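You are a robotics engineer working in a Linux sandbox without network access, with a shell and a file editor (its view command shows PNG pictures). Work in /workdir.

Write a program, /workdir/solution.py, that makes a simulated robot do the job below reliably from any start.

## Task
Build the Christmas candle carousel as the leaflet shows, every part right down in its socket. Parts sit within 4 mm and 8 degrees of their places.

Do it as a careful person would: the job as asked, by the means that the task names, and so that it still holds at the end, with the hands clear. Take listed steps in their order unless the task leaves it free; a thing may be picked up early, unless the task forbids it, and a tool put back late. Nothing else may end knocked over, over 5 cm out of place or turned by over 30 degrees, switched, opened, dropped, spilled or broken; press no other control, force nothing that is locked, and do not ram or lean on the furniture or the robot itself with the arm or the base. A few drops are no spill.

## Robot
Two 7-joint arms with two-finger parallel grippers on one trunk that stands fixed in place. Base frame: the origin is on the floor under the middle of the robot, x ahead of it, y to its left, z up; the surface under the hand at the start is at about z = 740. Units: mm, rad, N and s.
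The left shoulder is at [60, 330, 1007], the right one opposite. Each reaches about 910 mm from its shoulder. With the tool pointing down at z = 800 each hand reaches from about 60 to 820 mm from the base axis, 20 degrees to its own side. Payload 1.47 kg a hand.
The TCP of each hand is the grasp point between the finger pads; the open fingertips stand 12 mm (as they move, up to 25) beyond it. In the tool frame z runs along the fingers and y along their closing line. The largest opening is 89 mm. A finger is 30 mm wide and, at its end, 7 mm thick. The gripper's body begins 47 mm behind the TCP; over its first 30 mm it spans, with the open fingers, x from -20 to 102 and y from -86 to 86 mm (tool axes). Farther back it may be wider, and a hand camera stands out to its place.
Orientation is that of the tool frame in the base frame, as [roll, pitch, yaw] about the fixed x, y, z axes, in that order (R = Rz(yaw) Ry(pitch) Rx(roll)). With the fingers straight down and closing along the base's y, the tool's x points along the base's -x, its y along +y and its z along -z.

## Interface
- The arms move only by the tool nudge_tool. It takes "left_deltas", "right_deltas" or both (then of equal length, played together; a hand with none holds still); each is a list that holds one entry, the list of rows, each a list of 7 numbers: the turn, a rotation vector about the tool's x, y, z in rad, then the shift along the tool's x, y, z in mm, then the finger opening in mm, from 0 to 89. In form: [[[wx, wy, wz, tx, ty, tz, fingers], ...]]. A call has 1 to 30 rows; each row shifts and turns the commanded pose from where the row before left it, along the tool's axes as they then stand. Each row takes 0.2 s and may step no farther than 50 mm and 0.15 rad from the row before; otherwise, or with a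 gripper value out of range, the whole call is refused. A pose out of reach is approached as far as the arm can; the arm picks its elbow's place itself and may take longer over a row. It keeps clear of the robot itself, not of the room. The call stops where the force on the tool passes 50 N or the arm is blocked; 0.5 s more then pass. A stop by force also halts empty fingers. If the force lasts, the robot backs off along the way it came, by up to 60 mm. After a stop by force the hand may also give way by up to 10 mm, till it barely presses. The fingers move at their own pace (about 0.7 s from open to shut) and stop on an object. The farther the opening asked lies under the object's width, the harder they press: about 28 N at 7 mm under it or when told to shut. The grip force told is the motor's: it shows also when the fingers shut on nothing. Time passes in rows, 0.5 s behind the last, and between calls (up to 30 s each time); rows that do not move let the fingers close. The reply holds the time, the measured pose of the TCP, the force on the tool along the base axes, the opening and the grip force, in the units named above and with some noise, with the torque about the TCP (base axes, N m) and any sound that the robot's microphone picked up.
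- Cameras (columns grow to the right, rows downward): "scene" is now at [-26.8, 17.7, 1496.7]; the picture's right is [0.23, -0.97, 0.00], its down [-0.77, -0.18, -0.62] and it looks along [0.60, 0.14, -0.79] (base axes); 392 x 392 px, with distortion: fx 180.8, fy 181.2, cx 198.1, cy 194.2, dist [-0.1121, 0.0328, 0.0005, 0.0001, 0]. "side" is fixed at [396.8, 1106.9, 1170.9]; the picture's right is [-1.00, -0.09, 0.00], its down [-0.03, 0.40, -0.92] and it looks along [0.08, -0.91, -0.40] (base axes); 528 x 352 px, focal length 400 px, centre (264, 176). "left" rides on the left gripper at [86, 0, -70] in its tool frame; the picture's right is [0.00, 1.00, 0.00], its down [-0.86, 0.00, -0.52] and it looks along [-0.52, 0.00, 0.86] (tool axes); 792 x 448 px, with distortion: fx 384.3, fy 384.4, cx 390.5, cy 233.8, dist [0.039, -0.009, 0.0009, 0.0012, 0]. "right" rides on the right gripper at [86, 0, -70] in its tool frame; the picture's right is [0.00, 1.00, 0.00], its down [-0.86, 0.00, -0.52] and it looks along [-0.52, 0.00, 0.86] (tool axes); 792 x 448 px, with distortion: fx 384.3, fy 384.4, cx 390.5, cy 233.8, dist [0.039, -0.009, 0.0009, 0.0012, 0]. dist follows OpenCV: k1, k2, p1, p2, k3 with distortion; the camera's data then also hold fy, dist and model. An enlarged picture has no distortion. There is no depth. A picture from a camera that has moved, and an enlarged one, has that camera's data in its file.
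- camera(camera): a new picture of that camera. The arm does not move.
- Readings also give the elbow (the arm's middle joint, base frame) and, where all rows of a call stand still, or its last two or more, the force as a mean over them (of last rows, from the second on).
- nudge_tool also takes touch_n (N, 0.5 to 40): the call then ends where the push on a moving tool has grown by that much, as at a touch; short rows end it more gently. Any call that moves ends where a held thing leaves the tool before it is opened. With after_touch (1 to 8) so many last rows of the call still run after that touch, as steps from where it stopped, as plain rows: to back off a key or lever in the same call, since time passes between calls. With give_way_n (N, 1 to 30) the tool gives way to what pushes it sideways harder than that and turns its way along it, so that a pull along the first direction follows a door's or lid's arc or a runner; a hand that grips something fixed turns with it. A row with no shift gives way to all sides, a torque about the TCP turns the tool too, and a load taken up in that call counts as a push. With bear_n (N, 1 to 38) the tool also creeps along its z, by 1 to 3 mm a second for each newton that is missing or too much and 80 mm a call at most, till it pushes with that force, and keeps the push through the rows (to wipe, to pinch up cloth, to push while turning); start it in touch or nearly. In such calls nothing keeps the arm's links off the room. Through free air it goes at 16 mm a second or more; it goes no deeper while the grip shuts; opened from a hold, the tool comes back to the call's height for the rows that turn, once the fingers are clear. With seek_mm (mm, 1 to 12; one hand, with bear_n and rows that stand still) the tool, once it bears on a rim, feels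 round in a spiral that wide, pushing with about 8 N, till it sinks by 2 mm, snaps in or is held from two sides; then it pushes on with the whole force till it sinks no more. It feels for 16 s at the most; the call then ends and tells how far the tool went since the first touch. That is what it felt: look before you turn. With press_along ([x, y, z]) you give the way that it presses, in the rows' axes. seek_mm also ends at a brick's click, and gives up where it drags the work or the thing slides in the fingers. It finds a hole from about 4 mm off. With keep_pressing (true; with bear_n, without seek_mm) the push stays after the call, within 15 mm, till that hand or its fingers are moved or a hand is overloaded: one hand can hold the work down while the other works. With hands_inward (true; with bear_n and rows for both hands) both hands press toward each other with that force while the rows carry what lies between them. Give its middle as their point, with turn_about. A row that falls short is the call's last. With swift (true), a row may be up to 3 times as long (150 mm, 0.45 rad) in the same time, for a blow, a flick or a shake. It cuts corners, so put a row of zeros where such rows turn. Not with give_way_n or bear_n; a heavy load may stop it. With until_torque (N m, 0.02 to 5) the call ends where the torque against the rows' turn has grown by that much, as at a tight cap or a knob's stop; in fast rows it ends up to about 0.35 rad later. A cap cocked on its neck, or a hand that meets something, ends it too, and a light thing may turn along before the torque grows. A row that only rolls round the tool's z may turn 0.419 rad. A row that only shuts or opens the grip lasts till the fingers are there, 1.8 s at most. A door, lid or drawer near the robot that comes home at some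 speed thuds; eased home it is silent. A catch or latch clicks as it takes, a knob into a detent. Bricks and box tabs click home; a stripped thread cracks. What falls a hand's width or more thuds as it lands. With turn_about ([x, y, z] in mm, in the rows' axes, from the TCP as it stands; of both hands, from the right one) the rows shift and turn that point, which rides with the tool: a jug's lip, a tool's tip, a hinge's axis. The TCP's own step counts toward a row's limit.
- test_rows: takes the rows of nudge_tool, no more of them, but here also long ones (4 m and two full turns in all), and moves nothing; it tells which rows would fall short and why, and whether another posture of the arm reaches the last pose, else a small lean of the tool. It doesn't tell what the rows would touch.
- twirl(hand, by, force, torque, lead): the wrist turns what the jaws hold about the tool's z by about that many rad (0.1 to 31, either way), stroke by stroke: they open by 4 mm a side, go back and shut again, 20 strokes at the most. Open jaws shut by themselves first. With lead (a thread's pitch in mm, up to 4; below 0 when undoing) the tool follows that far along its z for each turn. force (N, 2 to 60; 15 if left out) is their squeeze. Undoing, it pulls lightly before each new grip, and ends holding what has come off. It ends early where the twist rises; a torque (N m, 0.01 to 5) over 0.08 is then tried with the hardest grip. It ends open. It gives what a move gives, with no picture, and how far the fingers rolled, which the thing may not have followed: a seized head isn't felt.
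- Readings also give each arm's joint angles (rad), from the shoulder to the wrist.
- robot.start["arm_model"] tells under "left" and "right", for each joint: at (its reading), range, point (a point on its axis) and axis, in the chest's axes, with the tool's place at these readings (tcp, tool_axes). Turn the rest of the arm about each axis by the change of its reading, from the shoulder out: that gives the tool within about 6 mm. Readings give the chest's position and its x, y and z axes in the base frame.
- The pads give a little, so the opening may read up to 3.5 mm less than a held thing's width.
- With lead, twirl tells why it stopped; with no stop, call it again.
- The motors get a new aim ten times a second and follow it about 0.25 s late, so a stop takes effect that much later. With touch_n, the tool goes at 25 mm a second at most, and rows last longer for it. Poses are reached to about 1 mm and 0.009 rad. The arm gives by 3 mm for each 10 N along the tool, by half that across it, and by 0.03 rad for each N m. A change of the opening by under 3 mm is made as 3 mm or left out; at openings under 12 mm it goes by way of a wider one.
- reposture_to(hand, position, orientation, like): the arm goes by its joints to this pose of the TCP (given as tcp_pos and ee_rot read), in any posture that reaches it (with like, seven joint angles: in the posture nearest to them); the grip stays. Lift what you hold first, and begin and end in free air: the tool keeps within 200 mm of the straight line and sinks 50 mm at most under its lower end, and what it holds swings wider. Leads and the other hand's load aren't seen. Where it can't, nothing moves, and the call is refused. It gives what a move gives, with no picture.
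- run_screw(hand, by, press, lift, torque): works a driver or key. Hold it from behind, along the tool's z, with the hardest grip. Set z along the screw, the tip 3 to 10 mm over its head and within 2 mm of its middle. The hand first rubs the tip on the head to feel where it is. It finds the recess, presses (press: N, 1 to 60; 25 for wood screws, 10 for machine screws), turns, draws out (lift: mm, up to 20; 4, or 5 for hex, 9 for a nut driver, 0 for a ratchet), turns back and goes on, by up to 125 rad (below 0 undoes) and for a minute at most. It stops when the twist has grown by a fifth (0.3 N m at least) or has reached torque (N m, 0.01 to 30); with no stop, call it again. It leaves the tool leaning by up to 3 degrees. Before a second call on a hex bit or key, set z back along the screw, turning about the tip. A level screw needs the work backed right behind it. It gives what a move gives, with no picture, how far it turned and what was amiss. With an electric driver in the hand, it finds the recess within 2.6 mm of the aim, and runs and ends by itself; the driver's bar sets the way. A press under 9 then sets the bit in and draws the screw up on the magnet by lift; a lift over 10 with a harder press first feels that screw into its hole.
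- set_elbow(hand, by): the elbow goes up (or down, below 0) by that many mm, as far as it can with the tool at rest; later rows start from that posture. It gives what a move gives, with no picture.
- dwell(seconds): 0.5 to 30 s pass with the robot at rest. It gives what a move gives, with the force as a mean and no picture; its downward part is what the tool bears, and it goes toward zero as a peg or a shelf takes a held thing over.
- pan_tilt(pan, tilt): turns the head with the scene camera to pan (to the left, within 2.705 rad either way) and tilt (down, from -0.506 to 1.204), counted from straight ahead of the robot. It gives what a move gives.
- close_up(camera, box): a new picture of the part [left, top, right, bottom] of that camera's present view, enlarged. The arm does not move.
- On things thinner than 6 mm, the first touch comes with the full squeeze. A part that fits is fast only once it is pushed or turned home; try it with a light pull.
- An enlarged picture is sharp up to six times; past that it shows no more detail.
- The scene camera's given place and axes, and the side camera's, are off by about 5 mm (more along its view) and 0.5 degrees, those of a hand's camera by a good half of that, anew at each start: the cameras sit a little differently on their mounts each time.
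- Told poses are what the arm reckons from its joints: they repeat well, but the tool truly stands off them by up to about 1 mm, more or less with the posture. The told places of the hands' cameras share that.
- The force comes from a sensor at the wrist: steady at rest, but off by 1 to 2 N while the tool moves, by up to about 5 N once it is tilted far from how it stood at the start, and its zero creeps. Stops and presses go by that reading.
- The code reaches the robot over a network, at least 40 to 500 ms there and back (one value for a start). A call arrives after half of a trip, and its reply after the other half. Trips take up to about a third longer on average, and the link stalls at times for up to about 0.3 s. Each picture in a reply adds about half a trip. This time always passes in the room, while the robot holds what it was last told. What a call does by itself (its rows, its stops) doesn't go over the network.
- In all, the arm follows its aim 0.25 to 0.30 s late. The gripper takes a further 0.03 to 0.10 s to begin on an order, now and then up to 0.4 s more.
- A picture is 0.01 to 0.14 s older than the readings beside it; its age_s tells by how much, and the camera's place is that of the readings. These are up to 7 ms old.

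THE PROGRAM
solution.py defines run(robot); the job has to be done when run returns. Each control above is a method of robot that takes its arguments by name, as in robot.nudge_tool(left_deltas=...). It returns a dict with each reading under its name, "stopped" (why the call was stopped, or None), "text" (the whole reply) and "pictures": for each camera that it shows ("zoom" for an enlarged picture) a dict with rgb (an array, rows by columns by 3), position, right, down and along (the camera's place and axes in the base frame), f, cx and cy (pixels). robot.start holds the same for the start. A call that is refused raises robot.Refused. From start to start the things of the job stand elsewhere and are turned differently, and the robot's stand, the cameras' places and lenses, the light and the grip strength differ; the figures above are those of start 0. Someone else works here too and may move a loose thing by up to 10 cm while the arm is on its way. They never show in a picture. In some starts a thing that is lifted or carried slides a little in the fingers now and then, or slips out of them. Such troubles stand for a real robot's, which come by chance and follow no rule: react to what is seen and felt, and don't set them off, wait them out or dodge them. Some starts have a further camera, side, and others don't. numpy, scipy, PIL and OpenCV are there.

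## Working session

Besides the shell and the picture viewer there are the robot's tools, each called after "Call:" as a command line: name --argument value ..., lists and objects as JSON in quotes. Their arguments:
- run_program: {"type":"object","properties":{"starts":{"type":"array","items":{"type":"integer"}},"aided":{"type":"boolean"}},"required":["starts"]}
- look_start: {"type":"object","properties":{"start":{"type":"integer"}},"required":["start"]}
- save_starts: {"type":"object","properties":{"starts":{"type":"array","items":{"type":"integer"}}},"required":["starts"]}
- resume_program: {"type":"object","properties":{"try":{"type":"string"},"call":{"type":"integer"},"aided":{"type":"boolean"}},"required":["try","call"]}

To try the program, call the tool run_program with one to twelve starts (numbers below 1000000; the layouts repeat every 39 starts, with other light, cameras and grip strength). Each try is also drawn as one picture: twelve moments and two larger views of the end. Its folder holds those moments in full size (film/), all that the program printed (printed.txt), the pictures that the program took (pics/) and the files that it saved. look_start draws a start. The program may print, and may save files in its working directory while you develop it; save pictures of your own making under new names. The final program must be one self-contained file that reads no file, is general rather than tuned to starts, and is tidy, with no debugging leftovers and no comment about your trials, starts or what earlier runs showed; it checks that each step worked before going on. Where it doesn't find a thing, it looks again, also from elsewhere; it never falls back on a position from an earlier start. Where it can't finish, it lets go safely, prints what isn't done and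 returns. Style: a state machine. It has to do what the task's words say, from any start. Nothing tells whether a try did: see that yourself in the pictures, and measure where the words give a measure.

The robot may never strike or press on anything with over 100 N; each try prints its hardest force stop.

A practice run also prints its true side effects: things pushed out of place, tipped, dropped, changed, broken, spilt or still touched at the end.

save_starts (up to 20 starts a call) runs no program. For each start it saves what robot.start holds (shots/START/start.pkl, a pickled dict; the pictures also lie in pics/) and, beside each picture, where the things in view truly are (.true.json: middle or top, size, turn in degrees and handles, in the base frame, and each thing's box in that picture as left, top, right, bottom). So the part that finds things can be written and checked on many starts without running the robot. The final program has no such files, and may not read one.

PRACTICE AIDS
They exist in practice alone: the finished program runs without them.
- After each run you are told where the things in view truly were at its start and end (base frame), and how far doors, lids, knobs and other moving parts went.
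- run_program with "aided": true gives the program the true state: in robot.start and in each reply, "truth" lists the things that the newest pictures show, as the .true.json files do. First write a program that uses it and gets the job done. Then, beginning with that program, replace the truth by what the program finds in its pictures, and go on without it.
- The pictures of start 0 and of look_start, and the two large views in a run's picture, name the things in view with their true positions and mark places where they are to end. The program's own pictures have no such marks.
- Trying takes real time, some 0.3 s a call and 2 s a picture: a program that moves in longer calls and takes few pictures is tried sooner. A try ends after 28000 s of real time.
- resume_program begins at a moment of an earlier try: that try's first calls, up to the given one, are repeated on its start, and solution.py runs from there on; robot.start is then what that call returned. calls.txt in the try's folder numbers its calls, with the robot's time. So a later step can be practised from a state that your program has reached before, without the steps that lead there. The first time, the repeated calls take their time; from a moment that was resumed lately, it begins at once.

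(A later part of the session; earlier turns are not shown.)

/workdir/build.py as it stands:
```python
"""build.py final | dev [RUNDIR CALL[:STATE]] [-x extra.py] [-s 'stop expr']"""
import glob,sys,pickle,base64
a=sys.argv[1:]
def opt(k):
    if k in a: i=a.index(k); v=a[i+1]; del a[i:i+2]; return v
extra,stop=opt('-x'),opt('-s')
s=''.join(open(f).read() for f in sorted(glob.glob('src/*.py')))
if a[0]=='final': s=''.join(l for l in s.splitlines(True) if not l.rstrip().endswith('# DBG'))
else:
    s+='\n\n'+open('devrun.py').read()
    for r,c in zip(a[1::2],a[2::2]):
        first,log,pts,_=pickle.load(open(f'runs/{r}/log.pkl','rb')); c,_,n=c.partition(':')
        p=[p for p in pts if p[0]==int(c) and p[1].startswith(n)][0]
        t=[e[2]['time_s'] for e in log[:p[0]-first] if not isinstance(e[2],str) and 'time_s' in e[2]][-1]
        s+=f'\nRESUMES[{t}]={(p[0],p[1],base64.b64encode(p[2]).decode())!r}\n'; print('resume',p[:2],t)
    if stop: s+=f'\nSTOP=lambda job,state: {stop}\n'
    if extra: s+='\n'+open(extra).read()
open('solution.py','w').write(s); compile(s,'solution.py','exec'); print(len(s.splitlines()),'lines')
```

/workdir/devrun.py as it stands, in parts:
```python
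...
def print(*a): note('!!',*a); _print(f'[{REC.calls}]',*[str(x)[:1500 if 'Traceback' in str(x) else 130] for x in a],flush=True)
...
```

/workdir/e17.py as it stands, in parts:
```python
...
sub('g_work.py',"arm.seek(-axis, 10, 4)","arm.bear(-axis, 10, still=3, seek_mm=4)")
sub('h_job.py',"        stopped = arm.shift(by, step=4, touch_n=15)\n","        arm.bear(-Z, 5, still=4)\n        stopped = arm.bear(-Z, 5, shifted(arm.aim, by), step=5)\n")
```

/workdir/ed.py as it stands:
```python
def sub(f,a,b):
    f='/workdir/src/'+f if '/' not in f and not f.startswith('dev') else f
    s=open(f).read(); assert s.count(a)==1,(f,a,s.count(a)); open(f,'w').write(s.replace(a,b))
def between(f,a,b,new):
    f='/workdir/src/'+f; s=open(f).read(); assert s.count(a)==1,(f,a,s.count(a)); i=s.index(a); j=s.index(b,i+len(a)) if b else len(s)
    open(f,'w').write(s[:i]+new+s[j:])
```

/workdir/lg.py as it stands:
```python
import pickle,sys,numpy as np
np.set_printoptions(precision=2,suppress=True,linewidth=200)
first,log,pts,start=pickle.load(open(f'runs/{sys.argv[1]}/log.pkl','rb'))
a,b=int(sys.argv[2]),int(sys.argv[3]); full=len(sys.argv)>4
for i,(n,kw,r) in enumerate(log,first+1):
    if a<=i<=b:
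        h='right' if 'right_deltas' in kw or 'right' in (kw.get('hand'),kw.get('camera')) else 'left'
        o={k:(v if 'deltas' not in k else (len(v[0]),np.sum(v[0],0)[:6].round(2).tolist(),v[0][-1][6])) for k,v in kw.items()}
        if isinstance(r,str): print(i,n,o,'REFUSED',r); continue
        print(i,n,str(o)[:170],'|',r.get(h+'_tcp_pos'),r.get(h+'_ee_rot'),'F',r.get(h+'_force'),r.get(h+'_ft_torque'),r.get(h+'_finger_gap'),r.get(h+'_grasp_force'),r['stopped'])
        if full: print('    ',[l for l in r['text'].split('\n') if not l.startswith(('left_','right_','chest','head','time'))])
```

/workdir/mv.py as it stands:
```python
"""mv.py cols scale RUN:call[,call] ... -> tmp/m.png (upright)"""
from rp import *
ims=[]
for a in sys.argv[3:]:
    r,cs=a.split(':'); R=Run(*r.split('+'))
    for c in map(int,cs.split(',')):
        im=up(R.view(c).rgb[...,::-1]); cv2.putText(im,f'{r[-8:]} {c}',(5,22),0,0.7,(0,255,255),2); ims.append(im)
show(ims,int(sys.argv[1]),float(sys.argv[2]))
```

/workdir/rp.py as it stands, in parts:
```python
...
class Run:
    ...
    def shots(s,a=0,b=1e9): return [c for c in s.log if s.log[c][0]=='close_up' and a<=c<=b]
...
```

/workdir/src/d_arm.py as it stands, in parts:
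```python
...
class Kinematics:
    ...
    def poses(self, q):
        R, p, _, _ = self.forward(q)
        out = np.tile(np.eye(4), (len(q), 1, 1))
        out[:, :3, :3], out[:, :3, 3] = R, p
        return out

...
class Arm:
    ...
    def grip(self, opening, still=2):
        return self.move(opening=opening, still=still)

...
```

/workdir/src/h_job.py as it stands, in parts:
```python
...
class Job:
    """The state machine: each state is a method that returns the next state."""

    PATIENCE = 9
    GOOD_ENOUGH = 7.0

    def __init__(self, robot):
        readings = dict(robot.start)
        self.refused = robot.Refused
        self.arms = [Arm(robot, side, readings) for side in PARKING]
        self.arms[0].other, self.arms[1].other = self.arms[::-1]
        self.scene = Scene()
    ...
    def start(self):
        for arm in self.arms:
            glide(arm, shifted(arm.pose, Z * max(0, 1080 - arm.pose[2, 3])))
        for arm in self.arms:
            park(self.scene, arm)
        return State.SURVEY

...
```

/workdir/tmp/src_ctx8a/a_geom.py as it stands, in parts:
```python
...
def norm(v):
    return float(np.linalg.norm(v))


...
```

```bash
cd /workdir && cat runs/032_start64/notes.txt | grep -v -e travel -e settle -e review | sed 's/scene.*\(vane at [^*;]*;\).*/scene \1/' | cut -c1-170 | head -70; python lg.py 032_start64 676 687 | cut -c1-250;  python - <<'EOF'
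from rp import *
R=Run('032_start64'); s=R.shots(663,790); print(s)
import os; os.system(f'python mv.py 3 0.62 032_start64:{s[0]},{s[2]},{s[3]}')
EOF
```

```text
[663] CHOOSE t=1214 real=0
[663] PICK t=1214 real=2
   plan vane at [894, -123, 747] right SLIDE 0 lean 76 cost 11.8
   found vane at [894, -123, 747] [ 1.12 -1.31  0.37] [ 0.6 -0.2  1.1] z 753.74 0.98 0.95 518
[675] SLIDE t=1236 real=17
   pressed [ 0.5 -1.6  1.1] 752.6427290200106
   slid [ 2.4 -2.2  5.1] None
[681] RELEASE t=1251 real=29
   found vane at [757, -66, 747] [ -8.3  -11.91  -9.38] [-46.2  37.7   5.9] z 744.35 0.38 0.55 320
!! RELEASE: the vane at [757, -66, 747] is not where it was
[687] RECOVER t=1258 real=35
[689] SURVEY t=1262 real=38
   scene vane at [766, -72, 747];
[719] CHOOSE t=1316 real=95
[719] PICK t=1316 real=101
   plan vane at [766, -72, 747] right SET_DOWN 15.3 lean -20 cost 6.8
   found vane at [766, -72, 747] [-1.05 -0.15  0.26] [0.6 0.4 0.4] z 753.68 0.93 0.91 251
   down [ 0.21 -0.3  -0.26] [ 0.1 -1.6  0. ] None
   grip 8.1 15.3 28.3 [ 1.2 -0.8  2. ]
   lifted 8.1 [ 0.4 -1.2 -0.4] 0.5
[734] SET_DOWN t=1368 real=131
   down [ 0.56 -0.48 -3.35] [ 0.7 -1.5  0.1] stopped in row 8 
[741] RELEASE t=1384 real=146
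   found vane at [457, -63, 745] [-1.44  0.64  0.8 ] [0.1 0.3 1.8] z 753.0 0.86 0.89 557
[746] CHOOSE t=1388 real=152
[746] PICK t=1388 real=154
   plan vane at [455, -64, 746] left CARRY 7.9 lean 0 cost 3.6
   found vane at [455, -64, 746] [ 0.24 -0.55  0.27] [0.1 0.  0.2] z 753.28 0.91 0.94 403
   down [-0.11  0.5   0.06] [1.1 2.1 0. ] None
   grip 8.1 7.9 27.5 [ 1.2  2.  -0.2]
   lifted 8.1 [ 1.2  1.6 -0.2] -0.0
   slid? 0.82 0.68 0.83 0.71 [-0.1  0.1  0.2]
   hold [-0.33 -0.13  0.39] [-0.1  0.3  0.3] 0.82 0.68 0.74 105
[765] CARRY t=1419 real=179
676 nudge_tool {'right_deltas': (6, [0.0, 0.0, 0.0, -21.03, 0.31, 19.97], 0.0), 'touch_n': 4} | [899.5, -142.8, 785.9] [-3.123, -0.808, 0.534] F [0.6, -1.3, -0.8] [0.18, 0.02, 0.13] 0.0 22.2 None
677 nudge_tool {'right_deltas': (18, [0.0, 0.0, 0.0, -12.63, 0.18, 12.0], 0.0), 'touch_n': 4} | [900.1, -143.2, 776.9] [-3.126, -0.811, 0.534] F [0.5, -1.6, 1.1] [0.17, 0.06, 0.15] 0.0 22.3 stopped in row 14 (right hand): the force on the tool change
678 nudge_tool {'right_deltas': (4, [0.0, 0.0, 0.0, 0.0, 0.0, 0.0], 0.0), 'bear_n': 5, 'press_along': [-0.7250676256493306, 0.010597062804001404, 0.6885961374384636]} | [900.0, -142.4, 776.5] [-3.128, -0.815, 0.536] F [0.0, -1.6, 4.0] [0.2, 0.06, 0.1
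679 nudge_tool {'right_deltas': (30, [0.0, 0.0, 0.0, -59.96, -117.11, -61.34], 0.0), 'bear_n': 5, 'press_along': [-0.7250676256493306, 0.010597062804001404, 0.6885961374384636]} | [768.4, -87.7, 778.0] [-3.133, -0.818, 0.536] F [2.8, -2.7, 4.7] [0.19
680 nudge_tool {'right_deltas': (1, [0.0, 0.0, 0.0, -2.0, -3.9, -2.04], 0.0), 'bear_n': 5, 'press_along': [-0.7250676256493306, 0.010597062804001404, 0.6885961374384636]} | [764.0, -85.6, 777.9] [-3.133, -0.818, 0.536] F [2.4, -2.2, 5.1] [0.1, 0.04, 
681 close_up {'camera': 'right', 'box': [0, 0, 792, 448]} | None None F None None None None None
682 nudge_tool {'right_deltas': (2, [0.0, 0.0, 0.0, 0.0, 0.0, 0.0], 0.0)} | [763.6, -85.4, 777.9] [-3.131, -0.818, 0.536] F [2.4, -1.8, 5.4] [0.14, 0.05, 0.11] 0.0 22.5 None
683 nudge_tool {'right_deltas': (5, [0.0, 0.0, 0.0, 32.63, 0.0, -30.99], 0.0)} | [761.3, -85.8, 817.2] [-3.128, -0.81, 0.531] F [0.5, -1.5, -0.8] [0.19, 0.01, 0.14] 0.0 21.9 None
684 nudge_tool {'right_deltas': (1, [0.0, 0.0, 0.0, 3.54, 0.54, -3.1], 0.0)} | [762.6, -85.6, 822.0] [-3.126, -0.81, 0.531] F [0.6, -1.4, -0.1] [0.16, 0.08, 0.15] 0.0 22.8 None
685 close_up {'camera': 'right', 'box': [0, 0, 792, 448]} | None None F None None None None None
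686 nudge_tool {'right_deltas': (2, [0.0, 0.0, 0.0, -34.43, 0.0, -36.26], 0.0)} | [719.4, -111.1, 822.6] [-3.128, -0.812, 0.532] F [0.4, -1.1, -0.3] [0.15, 0.04, 0.11] 0.0 22.1 None
687 close_up {'camera': 'right', 'box': [0, 0, 792, 448]} | None None F None None None None None
[671, 674, 681, 685, 687, 694, 697, 699, 702, 705, 708, 711, 714, 717, 719, 725, 734, 744, 746, 756, 758, 765]
```

```bash
cd /workdir && python - <<'EOF'
from ed import *
sub('h_job.py','PATIENCE = 9','PATIENCE = 12')
EOF
cat > t52.py <<'EOF'
from rp import *
import glob,re
for f in sorted(glob.glob('runs/0[12]*/notes.txt')):
    L=open(f).read().splitlines()
    for i,l in enumerate(L):
        if 'has slipped' in l:
            c=int(re.match(r'\[(\d+)',L[i+1]).group(1)); run=f.split('/')[1]; R=Run(run); h='left' if 'left' in l else 'right'
            ps=[(k,R.log[k][0],R.log[k][2][h+'_tcp_pos'],R.log[k][2][h+'_finger_gap']) for k in range(c-3,c+1) if k in R.log and h+'_tcp_pos' in R.log[k][2]]
            sc=[x for x in L[i:] if 'scene' in x][:1]
            print(run,l[:50],ps[-3:], re.findall(r'vane at [^*;]*;',sc[0])[-1:] if sc else '', re.findall(r'[Ss]ound[^\n]*',R.log[c][2]['text']))
EOF
python t52.py
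```

```text
025_start63 !! CARRY: the vane has slipped from the right hand [(588, 'reposture_to', [727.4, -264.4, 858.3], 7.9), (589, 'reposture_to', [620.0, -94.7, 982.7], 7.9), (590, 'reposture_to', [589.2, -73.2, 995.8], 0.0)] ['vane at [587, -138, 742];'] []
027_start102 !! PICK: the vane has slipped from the right hand [(433, 'nudge_tool', [463.6, -257.2, 792.0], 15.6), (434, 'nudge_tool', [463.7, -257.2, 792.0], 8.0), (435, 'nudge_tool', [464.0, -257.1, 807.1], 0.0)] ['vane at [464, -294, 762];'] []
027_start102 !! SURVEY: the vane has slipped from the right han [(616, 'reposture_to', [393.5, -330.4, 1075.3], 8.0), (618, 'reposture_to', [540.1, -321.0, 1121.4], 8.0), (619, 'reposture_to', [703.7, -300.3, 1076.0], 0.0)] ['vane at [715, -341, 746];'] []
027_start93 !! PICK: the vane has slipped from the right hand [(767, 'nudge_tool', [587.5, 26.3, 980.0], 17.1), (768, 'nudge_tool', [587.4, 26.3, 980.0], 8.0), (769, 'nudge_tool', [587.4, 26.0, 1024.7], 0.0)] ['vane at [804, 3, 747];'] []
028_start71 !! SET_DOWN: the vane has slipped from the right h [(618, 'reposture_to', [555.9, -361.0, 908.4], 8.1), (619, 'reposture_to', [555.3, -361.5, 817.9], 8.1), (620, 'nudge_tool', [541.6, -343.0, 789.4], 0.0)] ['vane at [495, -360, 746];'] []
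```

```bash
cd /workdir && grep -e "not where it was" -e "has been moved" runs/02[4578]*/notes.txt | cut -c1-120; echo; grep -h "hold" runs/02[578]*/notes.txt | python -c "
import sys,re
n=0
for l in sys.stdin:
    v=list(map(float,re.findall(r'-?\d+\.?\d*',l)))
    n+=1
print(n)"; cat > t53.py <<'EOF'
import glob,re
for f in sorted(glob.glob('runs/02[578]*/notes.txt')):
    kind=''
    for l in open(f):
        m=re.match(r'   plan (\w+)',l)
        if m: kind=m.group(1)
        if l.startswith('['): st=l.split()[:2]
        if l.startswith('   hold'):
            v=list(map(float,re.findall(r'-?\d+\.?\d*',l)))
            if st[1]=='INSERT' and (max(map(abs,v[:3]))>2 or max(map(abs,v[3:6]))>2.5): print(f[5:17],st,kind,l.strip())
EOF
python t53.py
```

```text
runs/024_start19/notes.txt:!! PICK: the turntable at [602, 308, 830] is not where it was
runs/025_start41/notes.txt:!! PICK: the vane at [417, -423, 746] is not where it was
runs/025_start41/notes.txt:!! RELEASE: the vane at [445, 35, 954] is not where it was
runs/025_start41/notes.txt:!! PICK: the vane at [381, 5, 747] is not where it was
runs/025_start41/notes.txt:!! PICK: the vane at [390, 12, 746] is not where it was
runs/025_start41/notes.txt:!! PICK: the vane at [380, 4, 746] is not where it was
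runs/025_start41/notes.txt:!! PICK: the vane at [381, 2, 745] is not where it was
runs/025_start41/notes.txt:!! PICK: the vane at [380, 3, 745] is not where it was
runs/025_start47/notes.txt:!! PICK: the tree at [845, -3, 770] is not where it was
runs/025_start47/notes.txt:!! PICK: the tree at [845, -4, 770] is not where it was
runs/025_start47/notes.txt:!! RELEASE: the tree at [607, 94, 820] is not where it was
runs/025_start54/notes.txt:!! RELEASE: the vane at [581, -308, 759] is not where it was
runs/025_start56/notes.txt:!! RELEASE: the vane at [589, 91, 955] is not where it was
runs/025_start59/notes.txt:!! PICK: the vane at [520, 104, 746] is not where it was
runs/025_start63/notes.txt:!! RELEASE: the vane at [368, 128, 951] is not where it was
runs/025_start70/notes.txt:!! INSERT: the hub at [466, -49, 939] is not where it was
runs/025_start70/notes.txt:!! INSERT: the hub at [466, -48, 940] is not where it was
runs/025_start74/notes.txt:!! PICK: the vane at [636, -60, 748] is not where it was
runs/025_start74/notes.txt:!! RELEASE: the vane at [548, 58, 952] is not where it was
runs/027_start102/notes.txt:!! PICK: the vane at [569, -400, 746] is not where it was
runs/027_start102/notes.txt:!! RELEASE: the vane at [584, -32, 749] is not where it was
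runs/027_start44/notes.txt:!! PICK: the vane at [645, -191, 760] is not where it was
runs/027_start49/notes.txt:!! PICK: the vane at [680, -251, 747] is not where it was
runs/027_start49/notes.txt:!! PICK: the vane at [681, -245, 747] is not where it was
runs/027_start49/notes.txt:!! PICK: the vane at [680, -247, 747] is not where it was
runs/027_start49/notes.txt:!! PICK: the vane at [680, -251, 749] is not where it was
runs/027_start49/notes.txt:!! PICK: the vane at [680, -248, 747] is not where it was
runs/027_start49/notes.txt:!! PICK: the vane at [680, -246, 747] is not where it was
runs/027_start49/notes.txt:!! PICK: the vane at [677, -250, 749] is not where it was
runs/027_start49/notes.txt:!! PICK: the vane at [681, -248, 747] is not where it was
runs/027_start52/notes.txt:!! PICK: the hub at [461, -356, 749] is not where it was
runs/028_start60/notes.txt:!! PICK: the vane at [588, -396, 747] is not where it was
runs/028_start62/notes.txt:!! PICK: the vane at [823, -72, 746] is not where it was
runs/028_start72/notes.txt:!! PICK: the vane at [666, -336, 757] is not where it was

1473
025_start47/ ['[257]', 'INSERT'] tree hold [-0.82  1.39  0.19] [-0.1  5.   0.8] 0.83 0.8 0.33 304
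025_start54/ ['[298]', 'INSERT'] cross hold [0.55 0.1  2.27] [ 0.1  2.9 -0.1] 0.66 0.6 0.9 452
025_start56/ ['[444]', 'INSERT'] vane hold [-1.39  0.03  1.78] [ 0.1 -3.2 -0.6] 0.96 0.91 0.97 70
025_start56/ ['[512]', 'INSERT'] vane hold [ 1.97  0.39 -1.62] [-0.5  2.7  0.3] 0.74 0.85 1.0 69
025_start56/ ['[512]', 'INSERT'] vane hold [-6.34  0.68 10.49] [ -0.2 -13.8   0.3] 0.66 0.78 1.0 53
025_start58/ ['[533]', 'INSERT'] vane hold [ 0.44 -0.05  0.13] [-0.1 -6.8  0.1] 0.96 0.85 1.0 23
025_start59/ ['[469]', 'INSERT'] vane hold [ 0.8  -0.01 -2.08] [ 0.1  0.  -0.1] 0.84 0.77 0.97 37
025_start59/ ['[469]', 'INSERT'] vane hold [ 3.57 -0.07 -4.65] [0.1 7.  0.3] 0.83 0.79 1.0 54
025_start59/ ['[530]', 'INSERT'] vane hold [0.28 0.07 4.33] [-0.2  8.6  0.1] 0.94 0.86 0.93 48
027_start102 ['[270]', 'INSERT'] cross hold [0.75 0.01 4.05] [-0.  5.  0.] 0.7 0.65 0.96 446
027_start102 ['[550]', 'INSERT'] vane hold [ 1.69 -0.11 -1.43] [ 0.2  6.4 -0.1] 0.85 0.75 1.0 86
027_start43/ ['[412]', 'INSERT'] hub hold [-0.62  0.11  1.62] [-0.7 -3.4 -3.1] 0.99 0.99 0.97 851
027_start51/ ['[315]', 'INSERT'] cross hold [0.75 0.07 3.71] [-0.1  4.7 -0.1] 0.72 0.66 0.91 463
027_start51/ ['[509]', 'INSERT'] vane hold [ 0.41 -0.13  0.71] [ 0.2  3.9 -0.2] 0.89 0.81 1.0 94
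027_start52/ ['[282]', 'INSERT'] cross hold [0.72 0.   2.75] [-0.1  3.5 -0. ] 0.63 0.57 0.94 444
027_start52/ ['[555]', 'INSERT'] vane hold [ 0.35  0.58 -0.04] [-0.   5.6  0.2] 0.84 0.68 0.94 95
027_start55/ ['[116]', 'INSERT'] tree hold [ 2.46 -0.19  4.74] [ 0.4 -1.2  0.2] 0.89 0.9 0.92 397
027_start93/ ['[429]', 'INSERT'] hub hold [ 0.04 -0.04 -0.07] [ 0.1 -0.  -4. ] 0.99 0.99 0.99 901
028_start57/ ['[157]', 'INSERT'] tree hold [ 0.25 -0.02  2.94] [ 0.3 -1.8  0.5] 0.95 0.96 0.96 426
028_start57/ ['[460]', 'INSERT'] vane hold [-1.41 -0.16  2.53] [ 0.4 -0.6 -0.3] 0.86 0.75 0.99 84
028_start60/ ['[140]', 'INSERT'] tree hold [-1.23  0.03  0.79] [-0.1 -2.7 -0.2] 0.93 0.92 0.96 416
028_start60/ ['[236]', 'INSERT'] post hold [1.66 0.72 2.44] [-0.4  1.   0.1] 0.93 0.95 0.96 503
028_start60/ ['[462]', 'INSERT'] vane hold [-1.89 -0.02  2.52] [-0.1 -2.9 -0.2] 1.0 0.95 1.0 73
028_start60/ ['[493]', 'INSERT'] vane hold [ 1.13 -0.17 -0.5 ] [ 0.2  2.6 -0.4] 0.8 0.67 1.0 86
028_start61/ ['[234]', 'INSERT'] post hold [-0.6   0.49  2.67] [-0.3 -0.2 -0.4] 0.93 0.88 0.91 447
028_start61/ ['[407]', 'INSERT'] hub hold [-0.03 -0.02  0.72] [-0.  -0.3 -3.1] 0.99 0.98 0.99 871
028_start61/ ['[601]', 'INSERT'] vane hold [-0.25 -0.12  1.58] [0.4 3.7 0.4] 0.98 0.94 0.72 128
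028_start66/ ['[528]', 'INSERT'] vane hold [ 1.08 -0.08 -0.08] [ 0.2  3.6 -0.3] 0.9 0.81 0.88 144
028_start67/ ['[396]', 'INSERT'] hub hold [-0.2   0.04  5.96] [-0.2 -0.8 -3.6] 0.97 0.96 0.97 832
028_start69/ ['[289]', 'INSERT'] cross hold [ 0.72  0.19 -5.73] [-0.9  8.7 -0. ] 0.51 0.52 0.97 535
028_start72/ ['[184]', 'INSERT'] post hold [3.2  0.31 1.97] [-0.1  1.5  0.1] 0.9 0.79 0.97 432
028_start72/ ['[530]', 'INSERT'] vane hold [ 2.23 -0.15 -1.56] [0.1 2.  0.7] 0.81 0.75 0.86 165
```

```bash
cd /workdir && cat > xdrop.py <<'EOF'
_fly,_stride=fly,stride
DR={}
def fly(scene,arm,pose,posture,opening=None):
    if not DR:
        rng=np.random.default_rng(zlib.crc32(arm.robot.start['pictures']['scene']['rgb'].tobytes()))
        picks=[('tree',k) for k in range(3)]+[('post',k) for k in range(4)]+[('candle',k) for k in range(4)]+[('cross',0),('hub',0),('turntable',0)]
        w=np.array([1.3]*3+[1]*8+[2.2,2,1.8])
        DR.update(rng=rng,plan=[picks[k] for k in rng.choice(len(picks),2,replace=False,p=w/w.sum())],n={},left=None); print('drops',DR['plan'])
    if arm.held:
        k=arm.held.kind.name; n=DR['n'][k]=DR['n'].get(k,-1)+1
        if (k,n) in DR['plan']: DR['left']=DR['rng'].uniform(0.03,0.97)*norm((pose-arm.pose)[:3,3])
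    _fly(scene,arm,pose,posture,opening)
def stride(arm,pose,posture):
    if arm.held and DR.get('left') is not None:
        d=norm((pose-arm.pose)[:3,3])
        if d>DR['left']:
            q=arm.joints+(posture-arm.joints)*DR['left']/d; DR['left']=None
            _stride(arm,arm.kinematics.poses(q[None])[0],q); print('drop',arm.held)
            o=arm.opening; arm.grip(arm.gap+8,still=2); arm.grip(o,still=3); print('still held'); 
        else: DR['left']-=d
    _stride(arm,pose,posture)
EOF
cp -r src tmp/src_ctx8b; python build.py dev -x xdrop.py
```

```text
2467 lines
```

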